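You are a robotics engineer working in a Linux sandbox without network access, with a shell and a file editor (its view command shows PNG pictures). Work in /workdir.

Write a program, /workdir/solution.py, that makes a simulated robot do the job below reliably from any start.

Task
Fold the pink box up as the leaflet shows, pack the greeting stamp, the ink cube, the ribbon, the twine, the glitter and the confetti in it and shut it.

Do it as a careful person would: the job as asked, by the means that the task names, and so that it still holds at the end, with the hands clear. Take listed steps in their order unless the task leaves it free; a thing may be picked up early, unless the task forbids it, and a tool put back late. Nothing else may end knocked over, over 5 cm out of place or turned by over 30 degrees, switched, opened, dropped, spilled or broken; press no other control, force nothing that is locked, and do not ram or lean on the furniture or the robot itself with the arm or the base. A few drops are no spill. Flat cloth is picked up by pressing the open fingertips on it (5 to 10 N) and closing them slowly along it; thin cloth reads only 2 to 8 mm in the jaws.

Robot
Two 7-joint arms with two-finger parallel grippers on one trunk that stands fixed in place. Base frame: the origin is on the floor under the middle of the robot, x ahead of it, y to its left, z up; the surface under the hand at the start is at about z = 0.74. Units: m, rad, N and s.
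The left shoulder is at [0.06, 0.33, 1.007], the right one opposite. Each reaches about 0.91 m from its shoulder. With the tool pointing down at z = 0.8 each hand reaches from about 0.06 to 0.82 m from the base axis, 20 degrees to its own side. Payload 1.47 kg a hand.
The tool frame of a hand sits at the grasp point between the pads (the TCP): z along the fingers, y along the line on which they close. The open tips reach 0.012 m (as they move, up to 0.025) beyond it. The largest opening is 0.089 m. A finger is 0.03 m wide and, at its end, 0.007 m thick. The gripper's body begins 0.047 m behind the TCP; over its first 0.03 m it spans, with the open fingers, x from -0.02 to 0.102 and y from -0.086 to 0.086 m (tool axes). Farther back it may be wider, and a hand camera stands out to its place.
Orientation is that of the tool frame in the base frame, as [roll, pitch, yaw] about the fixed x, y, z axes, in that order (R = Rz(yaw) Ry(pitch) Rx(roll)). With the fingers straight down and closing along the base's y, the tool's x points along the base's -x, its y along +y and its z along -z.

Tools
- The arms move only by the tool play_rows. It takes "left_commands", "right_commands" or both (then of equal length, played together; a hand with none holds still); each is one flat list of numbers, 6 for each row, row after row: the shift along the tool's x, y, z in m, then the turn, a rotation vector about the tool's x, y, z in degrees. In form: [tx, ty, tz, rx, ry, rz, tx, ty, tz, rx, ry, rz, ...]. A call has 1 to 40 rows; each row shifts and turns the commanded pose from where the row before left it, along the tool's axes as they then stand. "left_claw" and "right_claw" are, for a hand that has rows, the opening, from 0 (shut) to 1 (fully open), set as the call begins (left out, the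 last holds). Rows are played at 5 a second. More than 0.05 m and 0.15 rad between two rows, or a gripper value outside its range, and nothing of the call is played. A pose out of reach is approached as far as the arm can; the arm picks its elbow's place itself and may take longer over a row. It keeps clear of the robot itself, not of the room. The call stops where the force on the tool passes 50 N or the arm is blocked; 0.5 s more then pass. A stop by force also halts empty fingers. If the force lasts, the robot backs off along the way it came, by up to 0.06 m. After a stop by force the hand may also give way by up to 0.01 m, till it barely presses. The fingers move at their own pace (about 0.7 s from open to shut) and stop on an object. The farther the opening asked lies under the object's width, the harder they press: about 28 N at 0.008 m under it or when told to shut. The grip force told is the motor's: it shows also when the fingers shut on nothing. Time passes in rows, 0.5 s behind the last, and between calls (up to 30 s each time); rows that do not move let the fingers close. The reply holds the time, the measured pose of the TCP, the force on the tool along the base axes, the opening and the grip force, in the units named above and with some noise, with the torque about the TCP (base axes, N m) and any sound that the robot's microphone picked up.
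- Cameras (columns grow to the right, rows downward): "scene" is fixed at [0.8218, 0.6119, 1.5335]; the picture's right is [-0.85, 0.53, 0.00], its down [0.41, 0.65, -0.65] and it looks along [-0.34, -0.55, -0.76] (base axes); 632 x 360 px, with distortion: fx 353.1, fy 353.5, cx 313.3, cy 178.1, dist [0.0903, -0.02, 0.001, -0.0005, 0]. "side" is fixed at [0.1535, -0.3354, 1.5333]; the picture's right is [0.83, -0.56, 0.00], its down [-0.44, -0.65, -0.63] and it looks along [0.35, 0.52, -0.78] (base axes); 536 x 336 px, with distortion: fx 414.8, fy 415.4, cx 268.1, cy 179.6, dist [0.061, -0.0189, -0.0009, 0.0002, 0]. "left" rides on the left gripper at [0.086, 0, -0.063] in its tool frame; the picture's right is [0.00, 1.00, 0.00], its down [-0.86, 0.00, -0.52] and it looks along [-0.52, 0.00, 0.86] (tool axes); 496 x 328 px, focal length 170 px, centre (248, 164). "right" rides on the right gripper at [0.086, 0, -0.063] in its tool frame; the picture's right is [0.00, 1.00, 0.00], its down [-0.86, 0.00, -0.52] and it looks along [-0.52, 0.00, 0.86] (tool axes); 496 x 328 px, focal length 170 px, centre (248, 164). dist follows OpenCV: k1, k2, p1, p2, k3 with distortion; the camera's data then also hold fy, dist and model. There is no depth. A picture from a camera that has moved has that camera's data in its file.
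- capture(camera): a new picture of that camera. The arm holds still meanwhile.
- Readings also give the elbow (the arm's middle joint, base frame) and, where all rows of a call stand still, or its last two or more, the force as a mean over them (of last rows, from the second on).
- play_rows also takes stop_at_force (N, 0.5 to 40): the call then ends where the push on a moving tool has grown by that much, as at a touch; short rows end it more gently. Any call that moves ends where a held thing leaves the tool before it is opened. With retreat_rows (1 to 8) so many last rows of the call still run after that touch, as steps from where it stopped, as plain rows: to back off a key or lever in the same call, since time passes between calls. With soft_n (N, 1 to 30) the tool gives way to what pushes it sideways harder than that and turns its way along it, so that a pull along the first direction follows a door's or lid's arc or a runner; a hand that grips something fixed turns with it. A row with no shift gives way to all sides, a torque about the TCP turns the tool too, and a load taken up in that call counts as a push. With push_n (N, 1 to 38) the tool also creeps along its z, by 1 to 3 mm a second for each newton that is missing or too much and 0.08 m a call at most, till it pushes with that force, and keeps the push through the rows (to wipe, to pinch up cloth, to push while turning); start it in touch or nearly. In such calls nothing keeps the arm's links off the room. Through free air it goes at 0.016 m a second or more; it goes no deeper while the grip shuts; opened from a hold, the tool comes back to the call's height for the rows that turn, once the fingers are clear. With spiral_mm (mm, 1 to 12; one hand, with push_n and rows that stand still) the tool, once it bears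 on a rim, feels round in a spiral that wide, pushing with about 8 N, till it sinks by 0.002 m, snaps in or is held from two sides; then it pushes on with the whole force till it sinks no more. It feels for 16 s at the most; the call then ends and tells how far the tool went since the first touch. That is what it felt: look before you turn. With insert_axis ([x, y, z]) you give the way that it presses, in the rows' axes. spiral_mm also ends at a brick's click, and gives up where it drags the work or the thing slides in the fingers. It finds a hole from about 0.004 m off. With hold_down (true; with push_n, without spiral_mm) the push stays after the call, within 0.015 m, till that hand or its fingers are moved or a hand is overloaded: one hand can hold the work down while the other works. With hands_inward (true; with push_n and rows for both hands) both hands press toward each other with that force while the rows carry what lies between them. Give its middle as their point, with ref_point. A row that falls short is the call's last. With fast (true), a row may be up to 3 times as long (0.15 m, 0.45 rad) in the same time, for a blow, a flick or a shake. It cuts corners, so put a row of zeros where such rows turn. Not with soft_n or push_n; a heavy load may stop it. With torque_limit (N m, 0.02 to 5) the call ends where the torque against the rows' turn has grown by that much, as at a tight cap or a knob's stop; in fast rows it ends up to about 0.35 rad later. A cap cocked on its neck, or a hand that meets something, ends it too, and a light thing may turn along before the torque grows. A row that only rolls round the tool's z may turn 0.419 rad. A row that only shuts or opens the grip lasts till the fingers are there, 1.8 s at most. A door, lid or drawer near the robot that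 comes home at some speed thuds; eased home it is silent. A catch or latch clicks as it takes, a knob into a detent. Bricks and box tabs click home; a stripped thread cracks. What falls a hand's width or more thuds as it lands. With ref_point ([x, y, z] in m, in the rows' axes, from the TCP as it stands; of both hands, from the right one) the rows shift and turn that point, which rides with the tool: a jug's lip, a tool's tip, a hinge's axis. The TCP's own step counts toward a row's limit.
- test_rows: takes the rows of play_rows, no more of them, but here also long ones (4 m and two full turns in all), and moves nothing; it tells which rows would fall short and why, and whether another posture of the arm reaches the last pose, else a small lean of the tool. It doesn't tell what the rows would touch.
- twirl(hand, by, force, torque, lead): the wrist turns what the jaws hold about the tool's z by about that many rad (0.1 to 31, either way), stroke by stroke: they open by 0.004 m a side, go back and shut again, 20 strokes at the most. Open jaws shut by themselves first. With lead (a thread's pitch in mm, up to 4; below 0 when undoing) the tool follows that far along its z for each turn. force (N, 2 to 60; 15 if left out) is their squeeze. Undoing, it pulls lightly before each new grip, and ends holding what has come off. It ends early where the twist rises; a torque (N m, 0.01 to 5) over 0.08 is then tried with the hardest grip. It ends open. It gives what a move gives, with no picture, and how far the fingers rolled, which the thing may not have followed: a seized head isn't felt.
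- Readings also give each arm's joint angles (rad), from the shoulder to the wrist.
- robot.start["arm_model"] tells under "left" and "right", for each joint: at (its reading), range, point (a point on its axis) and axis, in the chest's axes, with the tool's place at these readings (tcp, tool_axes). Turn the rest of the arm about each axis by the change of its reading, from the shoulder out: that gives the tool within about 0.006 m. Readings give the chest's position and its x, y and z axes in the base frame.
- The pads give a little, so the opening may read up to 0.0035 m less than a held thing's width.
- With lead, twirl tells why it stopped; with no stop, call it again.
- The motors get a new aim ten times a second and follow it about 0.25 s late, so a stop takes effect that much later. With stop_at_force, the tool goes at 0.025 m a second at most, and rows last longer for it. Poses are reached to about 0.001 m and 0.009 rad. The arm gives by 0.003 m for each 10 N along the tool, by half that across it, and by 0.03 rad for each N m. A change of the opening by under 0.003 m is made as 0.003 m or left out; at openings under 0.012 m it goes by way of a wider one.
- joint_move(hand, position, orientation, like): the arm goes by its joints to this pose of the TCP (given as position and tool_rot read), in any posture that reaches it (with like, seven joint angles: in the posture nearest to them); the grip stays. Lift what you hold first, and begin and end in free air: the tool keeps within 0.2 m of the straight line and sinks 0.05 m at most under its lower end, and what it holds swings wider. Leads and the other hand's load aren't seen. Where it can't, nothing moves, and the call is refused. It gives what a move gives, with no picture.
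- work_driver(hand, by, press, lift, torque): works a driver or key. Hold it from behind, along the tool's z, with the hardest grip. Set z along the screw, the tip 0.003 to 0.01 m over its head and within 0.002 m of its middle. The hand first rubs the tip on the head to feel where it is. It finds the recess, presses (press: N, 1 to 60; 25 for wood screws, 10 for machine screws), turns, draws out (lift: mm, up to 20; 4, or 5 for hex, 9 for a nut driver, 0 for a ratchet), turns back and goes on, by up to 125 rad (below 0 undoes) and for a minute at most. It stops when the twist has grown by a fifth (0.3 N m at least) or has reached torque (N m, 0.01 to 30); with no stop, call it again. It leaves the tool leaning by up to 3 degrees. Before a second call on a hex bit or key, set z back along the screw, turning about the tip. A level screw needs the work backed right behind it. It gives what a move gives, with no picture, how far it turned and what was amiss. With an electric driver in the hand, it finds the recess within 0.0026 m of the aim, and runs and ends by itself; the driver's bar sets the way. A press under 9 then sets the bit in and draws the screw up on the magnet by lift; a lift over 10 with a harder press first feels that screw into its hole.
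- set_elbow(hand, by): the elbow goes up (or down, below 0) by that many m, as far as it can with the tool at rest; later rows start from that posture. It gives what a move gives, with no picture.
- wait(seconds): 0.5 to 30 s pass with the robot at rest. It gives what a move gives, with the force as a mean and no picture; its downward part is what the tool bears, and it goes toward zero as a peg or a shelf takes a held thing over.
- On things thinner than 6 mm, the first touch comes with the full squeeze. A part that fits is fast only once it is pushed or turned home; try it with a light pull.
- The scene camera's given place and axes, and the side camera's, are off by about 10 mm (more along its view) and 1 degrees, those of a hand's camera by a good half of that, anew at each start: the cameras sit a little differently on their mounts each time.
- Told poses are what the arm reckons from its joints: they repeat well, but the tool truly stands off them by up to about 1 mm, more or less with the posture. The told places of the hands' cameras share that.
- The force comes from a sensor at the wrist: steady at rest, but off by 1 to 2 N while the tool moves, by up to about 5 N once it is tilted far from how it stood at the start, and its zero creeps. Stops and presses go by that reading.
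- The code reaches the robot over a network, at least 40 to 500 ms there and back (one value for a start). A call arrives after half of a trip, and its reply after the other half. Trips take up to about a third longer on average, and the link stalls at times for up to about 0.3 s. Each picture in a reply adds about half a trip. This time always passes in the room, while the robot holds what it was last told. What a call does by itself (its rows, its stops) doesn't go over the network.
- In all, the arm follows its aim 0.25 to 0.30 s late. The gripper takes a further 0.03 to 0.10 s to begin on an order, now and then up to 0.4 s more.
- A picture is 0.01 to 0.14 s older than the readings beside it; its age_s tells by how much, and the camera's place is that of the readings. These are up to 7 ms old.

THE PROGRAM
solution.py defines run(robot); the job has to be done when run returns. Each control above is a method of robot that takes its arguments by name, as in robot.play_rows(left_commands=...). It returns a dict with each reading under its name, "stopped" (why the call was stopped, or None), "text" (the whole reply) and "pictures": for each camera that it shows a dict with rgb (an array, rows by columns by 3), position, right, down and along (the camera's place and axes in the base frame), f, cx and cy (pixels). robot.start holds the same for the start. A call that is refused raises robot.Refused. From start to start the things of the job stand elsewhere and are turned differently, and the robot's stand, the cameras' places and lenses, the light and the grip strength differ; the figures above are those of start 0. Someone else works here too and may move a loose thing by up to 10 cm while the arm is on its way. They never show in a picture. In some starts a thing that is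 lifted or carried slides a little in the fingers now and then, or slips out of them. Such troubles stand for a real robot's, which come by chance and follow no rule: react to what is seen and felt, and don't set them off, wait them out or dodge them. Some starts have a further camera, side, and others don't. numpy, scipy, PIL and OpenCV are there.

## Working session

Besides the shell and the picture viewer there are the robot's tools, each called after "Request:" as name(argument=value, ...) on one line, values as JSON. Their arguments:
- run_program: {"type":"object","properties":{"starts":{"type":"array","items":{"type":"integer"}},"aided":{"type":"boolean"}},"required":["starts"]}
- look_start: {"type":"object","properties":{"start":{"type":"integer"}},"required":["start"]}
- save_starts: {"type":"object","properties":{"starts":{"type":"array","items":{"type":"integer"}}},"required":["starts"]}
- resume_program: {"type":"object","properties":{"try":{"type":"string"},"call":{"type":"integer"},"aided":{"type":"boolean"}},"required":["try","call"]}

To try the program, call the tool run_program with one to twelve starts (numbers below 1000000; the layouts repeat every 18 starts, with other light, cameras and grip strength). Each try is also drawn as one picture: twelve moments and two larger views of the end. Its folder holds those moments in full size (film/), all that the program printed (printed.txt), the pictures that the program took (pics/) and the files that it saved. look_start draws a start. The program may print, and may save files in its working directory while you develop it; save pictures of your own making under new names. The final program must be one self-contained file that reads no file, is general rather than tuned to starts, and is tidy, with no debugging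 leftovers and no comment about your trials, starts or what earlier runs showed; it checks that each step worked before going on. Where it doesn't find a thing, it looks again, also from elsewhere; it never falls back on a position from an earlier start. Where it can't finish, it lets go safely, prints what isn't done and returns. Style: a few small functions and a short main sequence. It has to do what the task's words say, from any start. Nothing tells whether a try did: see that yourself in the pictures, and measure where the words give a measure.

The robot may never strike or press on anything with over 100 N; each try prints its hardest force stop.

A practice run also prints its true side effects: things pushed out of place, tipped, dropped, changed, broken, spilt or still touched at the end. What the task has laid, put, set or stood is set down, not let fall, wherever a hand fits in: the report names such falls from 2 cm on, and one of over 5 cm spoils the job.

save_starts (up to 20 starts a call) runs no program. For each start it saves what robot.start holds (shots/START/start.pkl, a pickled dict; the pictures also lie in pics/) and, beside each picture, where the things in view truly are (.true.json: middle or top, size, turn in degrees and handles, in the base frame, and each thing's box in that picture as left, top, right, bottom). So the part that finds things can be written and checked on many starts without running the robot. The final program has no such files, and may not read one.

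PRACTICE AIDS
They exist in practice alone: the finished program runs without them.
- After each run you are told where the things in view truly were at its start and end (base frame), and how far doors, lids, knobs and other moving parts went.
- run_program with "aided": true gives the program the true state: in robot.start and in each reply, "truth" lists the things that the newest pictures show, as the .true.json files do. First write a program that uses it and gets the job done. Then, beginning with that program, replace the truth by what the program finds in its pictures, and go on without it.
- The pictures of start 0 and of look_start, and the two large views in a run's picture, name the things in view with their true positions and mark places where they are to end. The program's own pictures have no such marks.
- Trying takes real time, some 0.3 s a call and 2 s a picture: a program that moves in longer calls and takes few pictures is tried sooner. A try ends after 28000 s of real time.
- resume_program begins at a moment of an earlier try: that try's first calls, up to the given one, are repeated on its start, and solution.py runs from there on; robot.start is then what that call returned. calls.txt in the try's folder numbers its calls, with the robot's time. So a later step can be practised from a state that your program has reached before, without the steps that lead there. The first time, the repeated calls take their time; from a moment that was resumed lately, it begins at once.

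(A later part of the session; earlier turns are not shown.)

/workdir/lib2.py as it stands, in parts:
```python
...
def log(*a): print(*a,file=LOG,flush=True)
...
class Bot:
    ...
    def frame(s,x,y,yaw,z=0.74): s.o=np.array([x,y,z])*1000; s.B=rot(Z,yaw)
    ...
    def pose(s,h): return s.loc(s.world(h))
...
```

```bash
mkdir -p /workdir/src; cd /workdir; cat > src/a_geom.py <<'E'
"""Fold the pink mailer box, pack the six craft supplies in it and shut the lid.

Lengths are in mm, angles in degrees. The box frame has its origin on the table under the middle of
the box's base, x towards its right side and y towards its lid.
"""
import copy
from itertools import product

import cv2
import numpy as np
from scipy.spatial.transform import Rotation

X, Y, Z = np.eye(3)
LEFT, RIGHT = HANDS = ('left', 'right')
SIGN = {LEFT: -1, RIGHT: 1}
SHOULDER = {LEFT: np.array([60, 330, 1007.]), RIGHT: np.array([60, -330, 1007.])}
TABLE_Z = 740
FULL_OPENING = 88.8


class Failed(Exception):
    """A step that could not be done."""


# ---------------------------------------------------------------- geometry

def sin(a):
    return np.sin(np.radians(a))


def cos(a):
    return np.cos(np.radians(a))


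def wrap(a):
    return (a + 180) % 360 - 180


def heading(v):
    return np.degrees(np.arctan2(v[1], v[0]))


def rot(axis, a):
    return Rotation.from_rotvec(np.asarray(axis) * np.radians(a)).as_matrix()


def tool(camera, lean=0, towards=0):
    """Fingers down, the camera on the side `camera`, the wrist leaning `towards` a heading."""
    return rot([-sin(towards), cos(towards), 0], lean) @ rot(Z, camera) @ np.diag([1., -1, -1])


def tip_length(opening):
    """How far the fingertips reach beyond the TCP."""
    return np.sqrt(55 ** 2 - (opening / 2 - 8.9) ** 2) - 30


def tip_at(point, R, opening=0, finger=None, along=0):
    """The pose with the fingertips' middle at point, or the pad edge of the finger on that side."""
    side = 0 if finger is None else np.sign(R[:, 1] @ finger)
    return np.asarray(point, float) - R @ [along, side * opening / 2, tip_length(opening)], R


def shifted(pose, by):
    return pose[0] + by, pose[1]


def backed(pose, by):
    return pose[0] - by * pose[1][:, 2], pose[1]


def turned(pose, pivot, axis, a):
    Q = rot(axis, a)
    return pivot + Q @ (pose[0] - pivot), Q @ pose[1]


E
cat > src/b_model.py <<'E'
# ---------------------------------------------------------------- the box

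def mirrored(outline):
    return [(-x, y) for x, y in outline]


def strip(half0, y0, half1, y1):
    return [(-half0, y0), (half0, y0), (half1, y1), (-half1, y1)]


def blank_panels():
    """name: (parent, outward direction, the hinge's distance from the middle, flat outline)."""
    panels = {
        'base': (None, Y, 0, strip(101.5, -66.6, 101.5, 66.6)),
        'front wall': ('base', -Y, 66.6, strip(102, -66.6, 102, -113.8)),
        'wall top': ('front wall', -Y, 113.8, strip(102, -113.8, 98, -120.4)),
        'inner wall': ('wall top', -Y, 120.4, strip(98, -120.4, 98, -165)),
        'back wall': ('base', Y, 66.6, strip(102, 66.6, 102, 113.7)),
        'lid': ('back wall', Y, 113.7, strip(97.5, 113.7, 97.5, 236.6)),
        'flap': ('lid', Y, 236.6, strip(91, 236.6, 82, 275))}
    right = {
        'side': [(101.5, -63.3), (149, -63.3), (149, 63.3), (101.5, 63.3)],
        'front ear': [(104, -63.3), (148, -63.3), (148, -122), (104, -122)],
        'back ear': [(104, 63.3), (148, 63.3), (148, 116), (104, 116)],
        'wing': [(97.5, 120), (112, 126), (125, 147), (131, 160), (135, 178), (135, 216), (97.5, 231)]}
    for hand, s in SIGN.items():
        hinges = {'side': ('base', s * X, 101.5), 'front ear': (hand + ' side', -Y, 63.3),
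                  'back ear': (hand + ' side', Y, 63.3), 'wing': ('lid', s * X, 97.5)}
        for part, outline in right.items():
            panels[f'{hand} {part}'] = hinges[part] + (outline if s > 0 else mirrored(outline),)
    return panels


def rim_points(outline, spacing=15):
    corners = np.array(outline, float)
    return np.vstack([np.linspace(p, q, int(np.linalg.norm(q - p) / spacing) + 1, endpoint=False)
                      for p, q in zip(corners, np.roll(corners, -1, 0))])


PANELS = blank_panels()
SLABS = {name: np.vstack([np.insert(rim_points(panel[3]), 2, z, 1) for z in (0, 3)])
         for name, panel in PANELS.items()}
BACK_HINGE = np.array([0, 66.6, 0])
PLACE = ['x', 'y', 'yaw']


def box_frame(box):
    return np.array([box['x'], box['y'], TABLE_Z]), rot(Z, box['yaw'])


def box_slabs(box):
    """Points on each panel, in the base frame. `box` holds its place and its hinges' angles."""
    origin, B = box_frame(box)
    t, R = turned((np.zeros(3), np.eye(3)), BACK_HINGE, X, -box['back wall'] * box['on lid'])
    placed = {None: (origin + B @ t, B @ R)}
    for name, (parent, out, distance, _) in PANELS.items():
        t, R = turned((np.zeros(3), np.eye(3)), out * distance + 1.5 * Z, (out[1], -out[0], 0), box[name])
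        placed[name] = placed[parent][0] + placed[parent][1] @ t, placed[parent][1] @ R
    return [placed[name][0] + SLABS[name] @ placed[name][1].T for name in PANELS]


E
cat > src/c_sight.py <<'E'
# ---------------------------------------------------------------- sight

class View:
    """A picture, sorted into pink card, background and what may hide either."""

    def __init__(self, camera, picture, table=None):
        self.camera, self.rgb = camera, picture['rgb']
        self.position = np.array(picture['position']) * 1000
        self.axes = np.array([picture[k] for k in ('right', 'down', 'along')]).T
        self.focal = np.array([picture['f'], picture.get('fy', picture['f'])])
        self.centre = np.array([picture['cx'], picture['cy']])
        self.dist = np.array(picture.get('dist', np.zeros(5)), float)
        rgb = cv2.GaussianBlur(self.rgb.astype(np.float32), (0, 0), 0.7) + 3
        r, g, b = np.log(rgb).transpose(2, 0, 1)
        colour, self.bright = np.dstack([r + b - 2 * g, g - b]), rgb.max(2)
        wood = (colour[..., 1] > 0.2) & (colour[..., 0] < 0.1) & (self.bright > np.median(self.bright))
        self.table = np.median(colour[wood], 0) if table is None else table
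        self.magenta, self.yellow = (colour - self.table).transpose(2, 0, 1)
        self.pink = np.clip((self.magenta - 0.13) / 0.25, 0, 1)
        other = ((self.yellow < -0.3) & (self.magenta < 0.28)) | (self.bright < 48) | (self.bright > 256)
        other = cv2.morphologyEx(other.astype(np.uint8), cv2.MORPH_OPEN, np.ones((3, 3)))
        self.known = 1 - cv2.dilate(other, np.ones((7, 7))).astype(np.float32)

    def placed(self, mounts):
        """The camera's place and axes, corrected for how it sits on its mount."""
        error = [mounts.get((self.camera, i), 0) for i in range(6)]
        return self.position + self.axes @ error[:3], self.axes @ rot(error[3:], 1)

    def project(self, points, mounts):
        """Pixels of base-frame points, and which of them lie before the camera."""
        position, axes = self.placed(mounts)
        q = (points - position) @ axes
        xy = q[..., :2] / np.maximum(q[..., 2:], 15)
        r2 = np.minimum((xy ** 2).sum(-1, keepdims=True), 2)
        return xy * (1 + self.dist[0] * r2 + self.dist[1] * r2 ** 2) * self.focal + self.centre, q[..., 2] > 15

    def on_plane(self, pixels, height, mounts):
        """Where the pixels' rays meet the level plane that high above the table."""
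        position, axes = self.placed(mounts)
        xy = ((pixels - self.centre) / self.focal).reshape(-1, 1, 2)
        rays = np.insert(cv2.undistortPoints(xy, np.eye(3), self.dist)[:, 0], 2, 1, 1) @ axes.T
        return position + rays * (TABLE_Z + height - position[2]) / np.minimum(rays[:, 2:], -0.05)

    def silhouette(self, slabs, mounts, scale=4):
        h, w = self.pink.shape
        pixels, ahead = self.project(np.vstack(slabs), mounts)
        pixels = np.round(((pixels + 0.5) * scale - 0.5) * 16).astype(np.int32)
        canvas = np.zeros((h * scale, w * scale), np.uint8)
        cuts = np.cumsum([len(s) for s in slabs])[:-1]
        for points, seen in zip(np.split(pixels, cuts), np.split(ahead, cuts)):
            if seen.sum() > 2:
                cv2.fillConvexPoly(canvas, cv2.convexHull(points[seen]), 255, shift=4)
        return cv2.resize(canvas, (w, h), interpolation=cv2.INTER_AREA).astype(np.float32) / 255


def blurred(image, sigma):
    step = max(1, int(sigma / 1.5))
    small = cv2.resize(image, None, fx=1 / step, fy=1 / step, interpolation=cv2.INTER_AREA)
    return cv2.GaussianBlur(small, (0, 0), sigma / step).ravel()


def misfit(views, box):
    """The share of the box's outline region that the pictures contradict."""
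    slabs, wrong, area = box_slabs(box), 0, 1
    for view in views:
        drawn = view.silhouette(slabs, box, 1)
        near = cv2.dilate(drawn, np.ones((41, 41))) * view.known
        wrong += (np.abs(drawn - view.pink) * near).sum()
        area += (np.maximum(drawn, view.pink) * near).sum()
    return wrong / area if area > 1500 else 1


def fit(views, box, spreads, blurs=(6, 3, 1.5, 1.5)):
    """Adjust the entries of `box` named in `spreads`, so that its outline matches the pictures."""
    box, keys = dict(box), list(spreads)
    start, prior = np.array([box.get(k, 0) for k in keys], float), 1 / np.array(list(spreads.values())) ** 2
    steps = [(1 if k[1] < 3 else 0.25) if isinstance(k, tuple) else {'x': 1, 'y': 1, 'yaw': 0.5}.get(k, 2)
             for k in keys]
    values = start.copy()
    for sigma in blurs:
        H, g = np.diag(prior), prior * (start - values)
        nudged = [{**box, k: v + s} for k, v, s in zip(keys, values, steps)]
        slabs = box_slabs(box)
        moved = [slabs if isinstance(k, tuple) else box_slabs(b) for k, b in zip(keys, nudged)]
        for view in views:
            drawn = view.silhouette(slabs, box)
            error = blurred((view.pink - drawn) * view.known, sigma)
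            J = np.zeros((len(keys), len(error)))
            for i, k in enumerate(keys):
                if not isinstance(k, tuple) or k[0] == view.camera:
                    J[i] = blurred((view.silhouette(moved[i], nudged[i]) - drawn) * view.known, sigma) / steps[i]
            weight = 1 / (1 + (error / 0.15) ** 2) ** (1 if sigma > 2 else 2)
            H += (J * weight) @ J.T
            g += (J * weight) @ error
        values += np.linalg.solve(H, g)
        box.update(zip(keys, values))
    return box


def search(views, box, turns):
    """Lay the box over the largest pink patch, trying it turned by each of `turns`."""
    view = max(views, key=lambda v: (v.pink * v.known).sum())
    patches = cv2.morphologyEx(((view.pink > 0.5) * view.known).astype(np.uint8), cv2.MORPH_OPEN, np.ones((5, 5)))
    count, labels, stats, middles = cv2.connectedComponentsWithStats(patches)
    if count < 2:
        return box
    seen = view.on_plane(middles[1 + stats[1:, cv2.CC_STAT_AREA].argmax()], 0, box)[0]
    tries = []
    for turn in turns:
        guess = {**box, 'x': seen[0], 'y': seen[1], 'yaw': box['yaw'] + turn}
        for _ in range(4):
            m = cv2.moments(view.silhouette(box_slabs(guess), guess, 1) * view.known)
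            if m['m00']:
                shift = seen - view.on_plane(np.array([m['m10'], m['m01']]) / m['m00'], 0, box)[0]
                guess.update(x=guess['x'] + shift[0], y=guess['y'] + shift[1])
        tries.append(guess)
    best = sorted(tries, key=lambda b: misfit(views, b))[:3]
    loose = {'x': 100, 'y': 100, 'yaw': 30}
    return min((fit(views, b, loose, (12, 12, 6, 6, 3)) for b in best), key=lambda b: misfit(views, b))


E
cat > off.py <<'E'
"offline helpers"
import glob,json,time,pickle,os
exec(''.join(open(f).read() for f in sorted(glob.glob('/workdir/src/[a-c]_*.py'))))
np.set_printoptions(precision=1,suppress=True,linewidth=200)
def load(png,table=None):
    d=json.load(open(png[:-4]+'.json')); d['rgb']=cv2.imread(png)[:,:,::-1].copy()
    return View(png.split('_')[-1][:-4],d,table)
def flat(x=450,y=200,yaw=0): return {**{k:0 for k in PANELS},'on lid':0,'x':x,'y':y,'yaw':yaw}
def overlay(v,box,sc=1):
    im=cv2.resize(v.rgb,None,fx=sc,fy=sc,interpolation=cv2.INTER_CUBIC).astype(float); k=cv2.resize(v.known,None,fx=sc,fy=sc); im=im*(0.6+0.4*k[...,None])+(1-k[...,None])*[0,0,50]
    im=np.clip(im,0,255).astype(np.uint8).copy(); m=cv2.resize(v.silhouette(box_slabs(box),box),None,fx=sc,fy=sc)>0.5
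    cv2.drawContours(im,cv2.findContours(m.astype(np.uint8),cv2.RETR_LIST,cv2.CHAIN_APPROX_NONE)[0],-1,(0,255,0),1); return im
def sheet(ims,cols,name='v/a.png'):
    H,W=ims[0].shape[:2]; ims=[cv2.resize(i,(W,H)) for i in ims]
    while len(ims)%cols: ims.append(np.zeros((H,W,3),np.uint8))
    cv2.imwrite(name,np.vstack([np.hstack(ims[i:i+cols]) for i in range(0,len(ims),cols)])[:,:,::-1])
LAY=[(427,223,-42),(462,108,-55),(522,199,-72),(541,283,10),(463,192,-88),(544,278,-25),(600,201,-50),(485,143,-83),(400,178,-58),(427,138,-10),(386,184,-96),(514,93,-75),(608,210,14),(572,280,41),(537,252,-15),(464,157,-107),(478,109,98),(546,185,4)]
MOUNT=lambda cams:{(c,i):(6 if i<3 else 0.6)*(1 if c in HANDS else 2) for c in cams for i in range(6)}
E
cat > t3.py <<'E'
from off import *
from multiprocessing import Pool
cv2.setNumThreads(1)
def one(n):
    V=[load(f) for f in sorted(glob.glob(f'runs/037_start{n}/pics/*.png'))[4:]]; H=[v for v in V if v.camera!='scene']
    t=time.time(); b=search(H[:2],flat(),range(0,360,20)); t1=time.time()-t; m0=misfit(H[:2],b)
    e=lambda b:np.array([b['x']-LAY[n][0],b['y']-LAY[n][1],wrap(b['yaw']-LAY[n][2])])
    t=time.time(); c=fit(H,b,{'x':50,'y':50,'yaw':10,**MOUNT(HANDS)},(6,6,3,3,1.5,1.5,1.5)); t2=time.time()-t
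    d=fit([H[i] for i in (0,1,4,5)],b,{'x':50,'y':50,'yaw':10,**MOUNT(HANDS)},(6,6,3,3,1.5,1.5,1.5))
    print(n,e(b),'%.2f %.1fs'%(m0,t1),e(c),'%.3f %.1fs'%(misfit(H,c),t2),'4v',e(d),np.array([c[k] for k in MOUNT(HANDS)]),flush=True)
    return c
if __name__=='__main__':
    R=Pool(os.cpu_count()).map(one,range(9)); pickle.dump(R,open('v/cal.pkl','wb')); print(os.cpu_count())
E
OMP_NUM_THREADS=1 OPENBLAS_NUM_THREADS=1 python3 t3.py
```

```text
0 [-1.8  3.2  0.3] 0.05 0.5s [-0.9  0.6  0.3] 0.024 2.0s 4v [-0.6  0.2  0.4] [-3.6 -2.1  1.5  0.2  0.6  0.  -2.8  2.5  4.3  0.4 -0.2 -0. ]
2 [ 2.7 -0.4 -0.4] 0.07 0.5s [-0.3 -0.3  0.1] 0.029 2.0s 4v [-0.2 -0.3  0.3] [  0.4  -1.5 -14.5   0.2   0.3   0.1  -0.1   1.7  -5.2  -0.3   0.   -0.4]
3 [-2.5 -7.6  0.5] 0.08 0.4s [-0.3 -0.5  0.5] 0.028 1.9s 4v [-0.1 -0.9  0.4] [ -3.3   1.9  -1.8  -0.2   0.6  -0.5   1.7   3.  -16.6  -0.2  -0.1   0.6]
1 [-9.1 -3.5  0.6] 0.08 0.6s [-1.7  0.9 -0.3] 0.031 2.4s 4v [-1.3  0.8 -0.3] [ 2.8  5.5 -6.7 -0.2  0.5  0.2  1.8  8.   3.5 -0.5  0.1  0.7]
4 [ 0.9  0.5 -0. ] 0.05 0.4s [-0.8  0.2  0. ] 0.026 1.8s 4v [-0.6  0.2  0.2] [-2.  -0.6 -2.8  0.2  0.2  0.3  2.5  2.2 -3.5 -0.3 -0.3 -0.5]
6 [3.5 0.1 0.1] 0.07 0.7s [-0.  -1.  -0.6] 0.032 2.7s 4v [-0.  -1.6 -0.4] [-4.6 -0.3 -5.8  0.3  0.8  0.2 -1.9 -0.5 -5.   0.2 -0.3  0.3]
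5 [ 2.4  0.2 -0.1] 0.05 0.5s [ 0.4  1.3 -0.6] 0.027 1.9s 4v [ 0.4  0.9 -0.5] [ 2.5 -2.3  6.2  0.1 -0.  -0.   0.4  0.5 -1.4  0.3 -0.1  0.1]
7 [-1.  -4.5  0.5] 0.05 0.6s [-0.3 -0.6  0.4] 0.026 2.0s 4v [-0.2 -0.9  0.4] [ 1.4 -0.8 -1.5 -0.3 -0.1  0.1  3.6  2.9  1.9  0.2  0.5 -0. ]
8 [-0.2 -1.9 -0.4] 0.05 0.5s [-0.9  0.3 -0.5] 0.025 2.0s 4v [ 0.1  0.2 -0.5] [ 1.1  6.7  1.5  0.  -0.4  0.2  3.2  0.9 -1.   0.6  0.2  0.2]
2
```

```bash
cd /workdir; cat > t4.py <<'E'
from off import *
R=pickle.load(open('v/cal.pkl','rb')); res=0.4
u=np.arange(-170,170,res); w=np.arange(295,-185,-res); P=np.dstack([*np.meshgrid(u,w),np.full((len(w),len(u)),3.)])
acc=0; ws=0; ap=0
for n,b in enumerate(R):
    o,B=box_frame(b)
    for f in sorted(glob.glob(f'runs/037_start{n}/pics/*.png'))[4:]:
        v=load(f)
        if v.camera=='scene': continue
        W=o+P@B.T; m,_=v.project(W,b); m=m.astype(np.float32); pos,ax=v.placed(b); d=W-pos; r=np.linalg.norm(d,axis=2); z=d@ax[:,2]
        k=cv2.remap(v.known,m[...,0],m[...,1],1)*(300/z)**4*(-d[...,2]/r)**4*(z>50)
        acc=acc+cv2.remap(v.rgb,m[...,0],m[...,1],2)*k[...,None]; ap=ap+cv2.remap(v.pink,m[...,0],m[...,1],1)*k; ws=ws+k
im=(acc/ws[...,None]); pk=ap/ws; pk=(pk+pk[:,::-1])/2
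im=np.clip((im-im.mean())*2+150,0,255).astype(np.uint8).copy()
for p in PANELS.values(): cv2.polylines(im,[np.array([((x+170)/res,(295-y)/res) for x,y in p[3]]).round().astype(np.int32)],True,(0,0,255),1)
cv2.imwrite('v/a.png',im[:,:,::-1])
c=max(cv2.findContours((pk>0.5).astype(np.uint8),cv2.RETR_EXTERNAL,cv2.CHAIN_APPROX_NONE)[0],key=len)
q=cv2.approxPolyDP(c,1.3,True)[:,0]; q=np.c_[q[:,0]*res-170+res/2,295-q[:,1]*res]; print([tuple(p) for p in q[q[:,0]>0].round(1).tolist()])
E
python3 t4.py
```

```text
[(32.2, -165.0), (36.6, -165.4), (43.0, -168.2), (69.0, -168.2), (75.8, -165.4), (93.4, -165.0), (95.4, -163.8), (96.6, -161.0), (99.0, -118.6), (100.2, -115.8), (103.4, -115.0), (105.4, -120.6), (107.8, -122.6), (134.6, -122.6), (138.6, -119.8), (145.0, -107.4), (147.0, -101.8), (147.0, -65.8), (149.0, -57.0), (148.6, 60.2), (146.6, 69.0), (146.6, 97.4), (138.6, 114.6), (135.0, 117.8), (107.4, 118.2), (105.8, 117.4), (103.0, 113.8), (101.4, 114.2), (99.0, 117.0), (99.0, 118.6), (101.0, 120.6), (105.4, 121.8), (111.8, 126.2), (119.8, 134.6), (129.0, 148.6), (135.8, 162.6), (135.8, 213.0), (132.6, 216.6), (102.6, 228.2), (99.0, 230.6), (97.0, 235.8), (92.6, 238.6), (91.0, 241.0), (81.8, 271.4), (80.2, 274.2), (77.8, 275.4)]
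```

View /workdir/v/a.png

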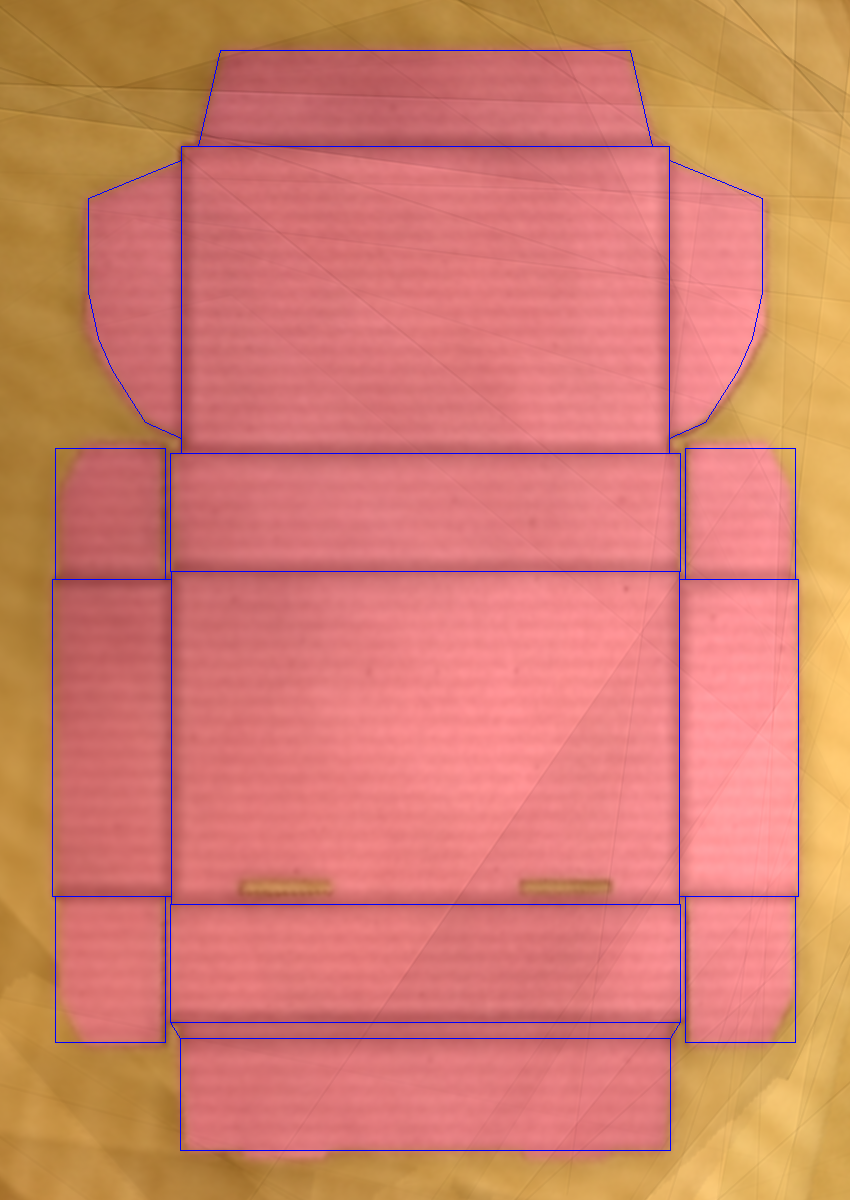

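```bash
cd /workdir; python3 - <<'E'
s=open('src/b_model.py').read()
s=s.replace("strip(102, -113.8, 98, -120.4)","strip(98.5, -113.8, 98.5, -120.4)").replace("strip(98, -120.4, 98, -165)","strip(98.5, -120.4, 96, -165)").replace("strip(91, 236.6, 82, 275)","strip(92, 236.6, 80.5, 275.2)")
a=s.index("        'front ear': [(104"); b=s.index("    for hand, s in SIGN")
s=s[:a]+"""        'front ear': [(104, -63.3), (146.7, -63.3), (146.7, -103), (137, -122.3), (104, -122.3)],
        'back ear': [(104, 63.3), (146.7, 63.3), (146.7, 97.5), (137, 117.5), (104, 117.5)],
        'wing': [(97.5, 119), (110, 124.5), (120, 134.6), (135.7, 161), (135.7, 215.5), (97.5, 230.5)],
        'tab': [(37, -165), (75, -165), (70, -168), (42, -168)]}
"""+s[b:]
s=s.replace("'wing': ('lid', s * X, 97.5)}","'wing': ('lid', s * X, 97.5),\n                  'tab': ('inner wall', -Y, 165)}")
open('src/b_model.py','w').write(s)
s=open('src/c_sight.py').read()
s=s.replace("""    def silhouette(self""","""    def sample(self, image, points, mounts):
        \"\"\"The image's values at a grid of base-frame points; 0 outside the picture.\"\"\"
        pixels, ahead = self.project(points, mounts)
        pixels[~ahead] = -10
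        return cv2.remap(image.astype(np.float32), pixels.astype(np.float32), None, cv2.INTER_LINEAR)

    def silhouette(self""")
s+='''class Table:
    """Where the table's front edge runs, and how far each place is from the board and the leaflet."""
    CELL, CORNER = 5, np.array([100, -500])

    def __init__(self, views, box):
        cells = np.indices((180, 240)).transpose(1, 2, 0)
        grid = np.insert(cells * self.CELL + self.CORNER, 2, TABLE_Z, 2).astype(float)

        def seen(test):
            return sum(v.sample(test(v), grid, box) > 0.5 for v in views).astype(np.uint8)

        blank = np.zeros(grid.shape[:2], np.uint8)
        for slab in box_slabs(box):
            cv2.fillConvexPoly(blank, cv2.convexHull(self.cell(slab)[:, ::-1].astype(np.int32)), 1)
        wood = seen(lambda v: (v.magenta < 0.1) & (v.yellow > -0.22) & (v.bright > 48))
        board = largest_patch(seen(lambda v: (v.yellow < -0.55) & (v.magenta < 0.2) & (v.bright > 48)) >= 2)
        if board.any():
            cv2.fillConvexPoly(board, cv2.convexHull(cv2.findNonZero(board)), 1)
        tall = (wood == 0) & (grid[..., 0] > 600) & (cv2.dilate(blank | board, np.ones((5, 5))) == 0)
        tall = cv2.morphologyEx(tall.astype(np.uint8), cv2.MORPH_OPEN, np.ones((5, 5)))
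        self.low, self.tall = (cv2.distanceTransform(1 - m, cv2.DIST_L2, 5) * self.CELL for m in (board, tall))
        steps = []
        for v in views:
            colour = v.sample(np.log(v.rgb + 8.), grid[:80, 80:200], box)
            step = np.abs(colour[4:] - colour[:-4]).sum(2)
            steps.append(np.where((colour[4:, :, 0] > 2) & (colour[:-4, :, 0] > 2), step, np.nan))
        steps = np.ma.median(np.ma.masked_invalid(np.hstack(steps)), 1).filled(0)
        self.edge = grid[2 + steps.argmax(), 0, 0]

    def cell(self, points):
        return np.clip(np.round((points[..., :2] - self.CORNER) / self.CELL), 0, [179, 239]).astype(int)

    def room(self, points):
        """Distances of the points from the board and from anything tall."""
        i, j = np.moveaxis(self.cell(points), -1, 0)
        return self.low[i, j], self.tall[i, j]


'''
s=s.replace('''def misfit(''','''def largest_patch(mask):
    mask = cv2.morphologyEx(mask.astype(np.uint8), cv2.MORPH_OPEN, np.ones((3, 3)))
    count, labels, stats, _ = cv2.connectedComponentsWithStats(mask)
    return (labels == 1 + stats[1:, cv2.CC_STAT_AREA].argmax()).astype(np.uint8) if count > 1 else mask


def misfit(''')
a=s.index("    patches = cv2.morph"); b=s.index("    tries = []")
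s=s[:a]+'''
    def middle(mask):
        m = cv2.moments(mask)
        return view.on_plane(np.array([m['m10'], m['m01']]) / max(m['m00'], 1), 0, box)[0]

    seen = middle(largest_patch((view.pink > 0.5) * view.known))
'''+s[b:]
a=s.index("            m = cv2.moments(view.sil"); b=s.index("        tries.append")
s=s[:a]+'''            shift = seen - middle(view.silhouette(box_slabs(guess), guess, 1) * view.known)
            guess.update(x=guess['x'] + shift[0], y=guess['y'] + shift[1])
'''+s[b:]
open('src/c_sight.py','w').write(s)
E
OMP_NUM_THREADS=1 OPENBLAS_NUM_THREADS=1 python3 t3.py | cut -c1-100
cat > t5.py <<'E'
from off import *
R=pickle.load(open('v/cal.pkl','rb')); ims=[]
for n,b in enumerate(R):
    V=[load(f) for f in sorted(glob.glob(f'runs/037_start{n}/pics/*.png'))[4:]]; H=[v for v in V if v.camera!='scene']
    T=Table(H,b); grid=np.insert(np.indices((180,240)).transpose(1,2,0)*5+T.CORNER,2,740,2).astype(float)
    im=np.maximum(H[0].sample(H[0].rgb,grid,b),H[1].sample(H[1].rgb,grid,b)).astype(np.uint8); im=cv2.resize(im,None,fx=2,fy=2)
    for m,c in ((T.low,(0,255,255)),(T.tall,(255,0,0))):
        cv2.drawContours(im,cv2.findContours(cv2.resize((m==0).astype(np.uint8),None,fx=2,fy=2),cv2.RETR_LIST,cv2.CHAIN_APPROX_NONE)[0],-1,c,1)
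    im[int((T.edge-100)/2.5)]=(0,255,0); ims.append(im[::-1,::-1]); print(n,T.edge,end='; ')
sheet(ims,3)
E
python3 t5.py
```

```text
0 [-1.9  3.8 -0. ] 0.05 0.4s [-0.6  0.6  0.4] 0.019 1.7s 4v [-0.4  0.5  0.4] [-3.2 -2.9  1.3  0.1  0
2 [ 2.2 -0.7 -0.5] 0.07 0.5s [ 0.2 -0.5  0.1] 0.023 1.9s 4v [-0.1 -0.5  0.1] [  0.8  -2.5 -14.9   0.
3 [-3.  -7.4  0.3] 0.08 0.4s [-0.4 -0.5  0.4] 0.022 1.7s 4v [-0.2 -0.8  0.3] [ -3.8   1.9  -1.6  -0.
1 [-8.3 -2.8  0.3] 0.08 0.4s [-1.1  1.  -0.2] 0.024 1.8s 4v [-1.1  0.9 -0.2] [ 2.4  5.1 -7.  -0.2  0
4 [ 1.1  0.4 -0.1] 0.04 0.5s [-0.6  0.1  0.1] 0.020 2.0s 4v [-0.4  0.2  0.1] [-1.7 -0.6 -2.9  0.2  0
6 [ 3.4  0.4 -0.3] 0.07 0.7s [ 0.2 -0.8 -0.5] 0.025 1.7s 4v [ 0.2 -1.3 -0.5] [-5.1 -1.1 -5.8  0.2  0
5 [ 2.2  0.8 -0.4] 0.04 0.5s [ 0.5  1.1 -0.6] 0.020 1.8s 4v [ 0.5  0.9 -0.6] [ 2.1 -2.7  6.3  0.  -0
7 [-0.4 -4.1  0.4] 0.05 0.4s [ 0.1 -0.8  0.5] 0.019 2.1s 4v [ 0.2 -1.   0.5] [ 1.6 -1.  -1.6 -0.3 -0
8 [ 0.4 -1.8 -0.6] 0.05 0.4s [-0.3  0.1 -0.3] 0.018 1.7s 4v [-0.   0.2 -0.4] [ 1.4  6.   1.5 -0.1 -0
2
0 250.0; 1 205.0; 2 350.0; 3 250.0; 4 250.0; 5 260.0; 6 360.0; 7 300.0; 8 210.0; <string>:291: RuntimeWarning: overflow encountered in multiply
```

View /workdir/v/a.png

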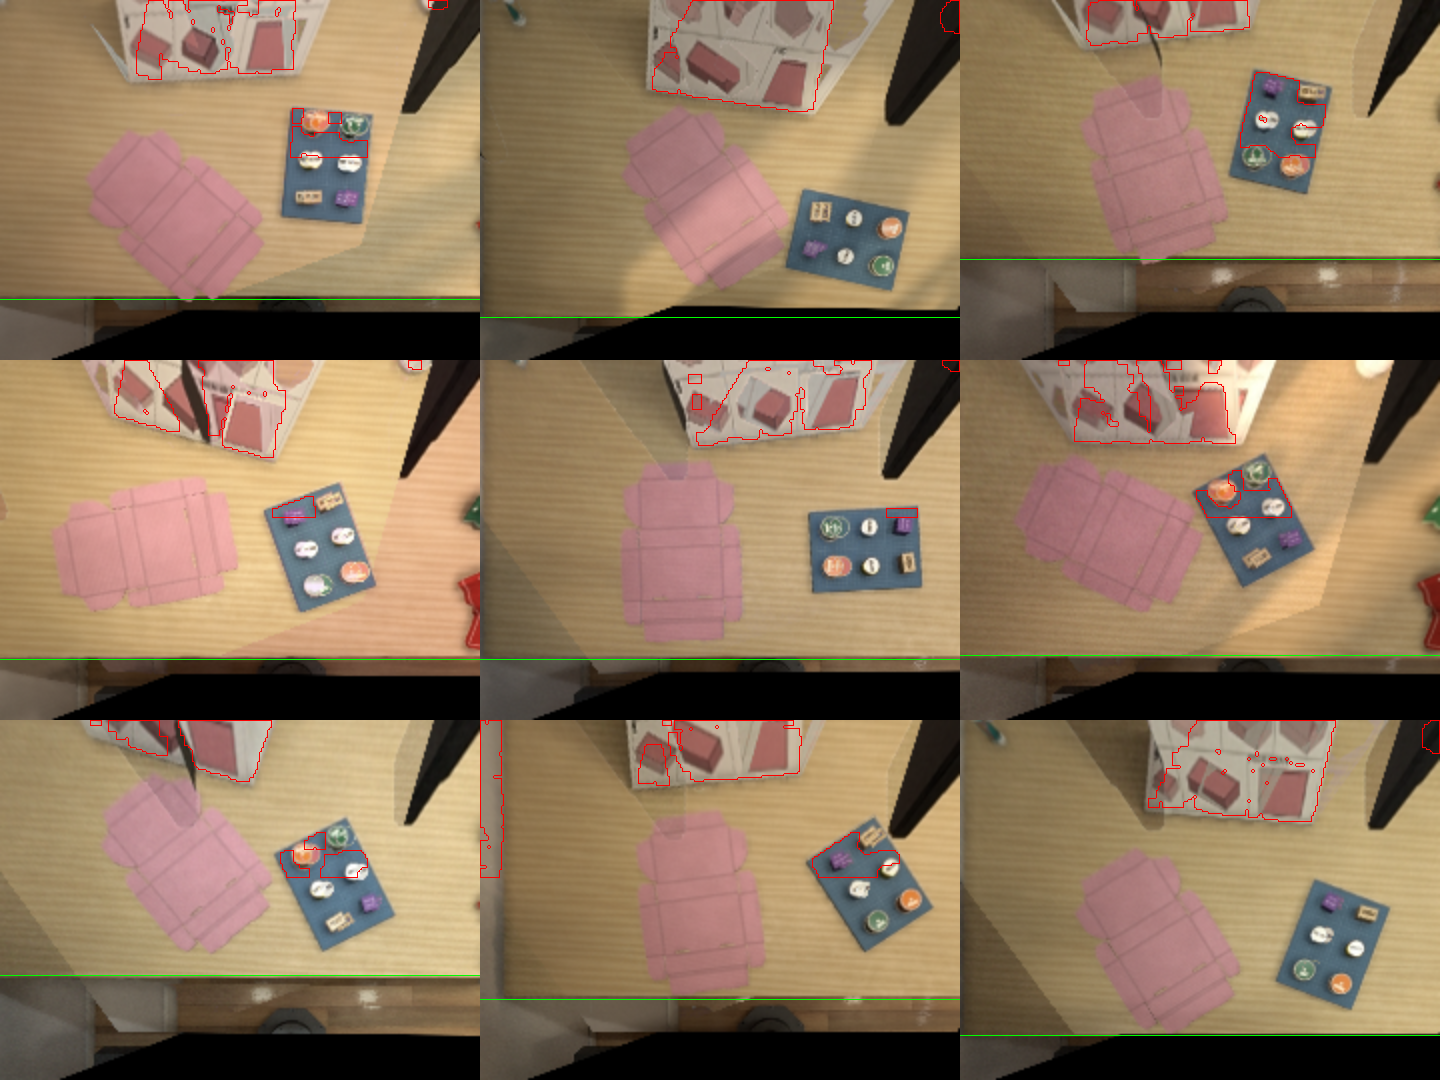

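```bash
cd /workdir; cat > t6.py <<'E'
from off import *
np.set_printoptions(precision=2,suppress=True,linewidth=200)
R=pickle.load(open('v/cal.pkl','rb'))
BD=[(579,-117),(400,-220),(663,-102),(525,-99),(522,-263),(593,-35),(584,-137),(585,-272),(435,-232)]
LF=[(800,200),(735,100),(900,330),(830,170),(805,100),(805,260),(905,280),(850,200),(770,70)]
for n,b in enumerate(R):
    V=[load(f) for f in sorted(glob.glob(f'runs/037_start{n}/pics/*.png'))[4:]]
    for v in V[:2]:
        def S(c,rx,ry):
            g=np.insert(np.indices((30,30)).transpose(1,2,0)/15*[rx,ry]-[rx,ry]+c,2,740,2); ok=v.sample(v.bright,g,b)>48
            return v.sample(v.magenta,g,b)[ok],v.sample(v.yellow,g,b)[ok]
        m,y=S(BD[n],70,70); s='board %.2f %.2f'%(np.median(m),np.median(y))
        m,y=S(np.add(LF[n],(60,0)),50,80); k=m<0.3; s+=' white %s %s'%(np.percentile(m[k],[10,50]),np.percentile(y[k],[50,90]))
        m,y=S((550,350),180,280); k=m<0.2; s+=' wood %s %s'%(np.percentile(m[k],[50,95]),np.percentile(y[k],[3,50]))
        k=m>0.4; s+=' pink %.2f'%np.median(y[k])
        print(n,v.table,s)
E
python3 t6.py
```

```text
0 [-0.12  0.3 ] board 0.07 -0.44 white [0.1  0.11] [-0.21 -0.2 ] wood [-0.01  0.02] [-0.04  0.02] pink -0.33
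0 [-0.17  0.28] board 0.07 -0.45 white [0.1  0.11] [-0.22 -0.2 ] wood [-0.01  0.03] [-0.07  0.01] pink -0.34
1 [-0.18  0.34] board 0.07 -0.46 white [0.1  0.15] [-0.23 -0.14] wood [-0.01  0.02] [-0.04  0.01] pink -0.35
1 [-0.19  0.34] board 0.07 -0.44 white [0.12 0.15] [-0.23 -0.19] wood [-0.01  0.01] [-0.02  0.02] pink -0.34
2 [-0.16  0.33] board 0.07 -0.43 white [0.12 0.15] [-0.22 -0.21] wood [-0.01  0.03] [-0.06  0.02] pink -0.33
2 [-0.19  0.34] board 0.07 -0.43 white [0.08 0.11] [-0.12 -0.06] wood [-0.01  0.02] [-0.03  0.03] pink -0.33
3 [-0.18  0.34] board 0.07 -0.41 white [0.08 0.12] [-0.09 -0.07] wood [-0.    0.08] [-0.07  0.01] pink -0.31
3 [-0.01  0.26] board 0.07 -0.41 white [0.06 0.11] [-0.15 -0.05] wood [-0.01  0.1 ] [-0.08  0.01] pink -0.31
4 [-0.14  0.26] board 0.06 -0.42 white [0.12 0.14] [-0.22 -0.21] wood [-0.01  0.01] [-0.01  0.03] pink -0.33
4 [-0.14  0.3 ] board 0.07 -0.42 white [0.12 0.14] [-0.21 -0.2 ] wood [-0.02  0.01] [-0.    0.04] pink -0.32
5 [-0.12  0.31] board 0.08 -0.44 white [0.14 0.16] [-0.24 -0.24] wood [0.02 0.12] [-0.36 -0.01] pink -0.35
5 [-0.15  0.34] board 0.09 -0.46 white [0.07 0.15] [-0.18 -0.05] wood [0.02 0.13] [-0.41 -0.02] pink -0.37
6 [-0.16  0.27] board 0.06 -0.43 white [0.12 0.14] [-0.21 -0.18] wood [-0.01  0.03] [-0.04  0.02] pink -0.32
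6 [-0.17  0.28] board 0.07 -0.43 white [0.03 0.08] [-0.1  -0.07] wood [-0.01  0.02] [-0.03  0.03] pink -0.32
7 [-0.21  0.37] board 0.08 -0.44 white [0.12 0.15] [-0.22 -0.2 ] wood [-0.01  0.02] [-0.01  0.02] pink -0.33
7 [-0.18  0.35] board 0.08 -0.43 white [0.06 0.12] [-0.1  -0.07] wood [-0.01  0.01] [0.01 0.04] pink -0.32
8 [-0.18  0.34] board 0.07 -0.44 white [0.11 0.14] [-0.22 -0.19] wood [-0.    0.03] [-0.06  0.02] pink -0.34
8 [-0.2   0.32] board 0.07 -0.43 white [0.12 0.14] [-0.22 -0.21] wood [-0.    0.02] [-0.03  0.03] pink -0.33
```

```bash
cd /workdir; python3 - <<'E'
s=open('src/c_sight.py').read()
s=s.replace("""        self.magenta, self.yellow = (colour - self.table).transpose(2, 0, 1)
""","""        self.magenta, yellow = (colour - self.table).transpose(2, 0, 1)
        self.blue = -yellow - 0.65 * self.magenta  # zero for wood, pink card and any blend of the two
""").replace("((self.yellow < -0.3) & (self.magenta < 0.28))","((self.blue > 0.1) & (self.magenta < 0.28))")
s=s.replace("wood = (colour[..., 1] > 0.2) & (colour[..., 0] < 0.1) & (self.bright > np.median(self.bright))\n        self.table = np.median(colour[wood], 0) if table is None else table",
"self.table = commonest(colour[(self.bright > 90) & (self.bright < 245)]) if table is None else table")
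s=s.replace("class View:",'''def commonest(colours):
    """The most frequent yellowish colour: that of the table."""
    counts, *edges = np.histogram2d(*colours.T, bins=50, range=[(-0.4, 0.1), (0.17, 0.67)])
    peak = np.unravel_index(cv2.GaussianBlur(counts, (0, 0), 1.5).argmax(), counts.shape)
    return np.array([edge[i] + 0.005 for edge, i in zip(edges, peak)], np.float32)


class View:''')
s=s.replace("(v.magenta < 0.1) & (v.yellow > -0.22) & (v.bright > 48))","(v.magenta < 0.06) & (v.blue < 0.1) & (v.bright > 48))")
s=s.replace("(v.yellow < -0.55) & (v.magenta < 0.2) & (v.bright > 48)","(v.blue > 0.27) & (v.magenta < 0.2) & (v.bright > 48)")
s=s.replace("cv2.distanceTransform(1 - m, cv2.DIST_L2, 5) * self.CELL for m in (board, tall))","np.minimum(cv2.distanceTransform(1 - m, cv2.DIST_L2, 5), 99) * self.CELL\n                               for m in (board, tall))")
open('src/c_sight.py','w').write(s)
E
OMP_NUM_THREADS=1 OPENBLAS_NUM_THREADS=1 python3 t3.py | cut -c1-80; python3 t5.py
```

```text
0 [-1.8  3.7  0.2] 0.05 0.5s [-0.5  0.6  0.4] 0.018 1.9s 4v [-0.4  0.5  0.4] [-3
2 [ 2.1 -0.8 -0.6] 0.06 0.7s [ 0.1 -0.5  0.1] 0.022 2.7s 4v [-0.1 -0.5  0.2] [  
1 [-8.3 -2.7  0.5] 0.07 0.7s [-1.2  1.  -0.2] 0.020 2.2s 4v [-1.   0.9 -0.2] [ 2
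3 [-2.8 -8.   0.6] 0.08 0.7s [-0.4 -0.4  0.4] 0.021 2.2s 4v [-0.2 -0.7  0.3] [ -
4 [ 1.1  0.4 -0.1] 0.04 0.4s [-0.6  0.1  0.1] 0.019 1.9s 4v [-0.4  0.2  0.1] [-1
6 [ 3.3  0.5 -0.4] 0.06 0.6s [ 0.2 -0.9 -0.5] 0.022 2.3s 4v [ 0.2 -1.3 -0.5] [-4
5 [ 2.1  0.7 -0.3] 0.03 0.5s [ 0.5  1.1 -0.6] 0.018 2.3s 4v [ 0.5  1.  -0.5] [ 1
7 [ 1.1 -6.1  0.3] 0.09 0.5s [ 0.3 -0.8  0.3] 0.027 1.9s 4v [ 0.6 -1.1  0.3] [ 2
8 [ 1.5 -2.9  0.5] 0.05 0.5s [-0.3  0.2 -0.3] 0.018 1.8s 4v [-0.   0.2 -0.4] [ 1
2
0 250.0; 1 205.0; 2 350.0; 3 250.0; 4 250.0; 5 260.0; 6 360.0; 7 300.0; 8 210.0; 
```

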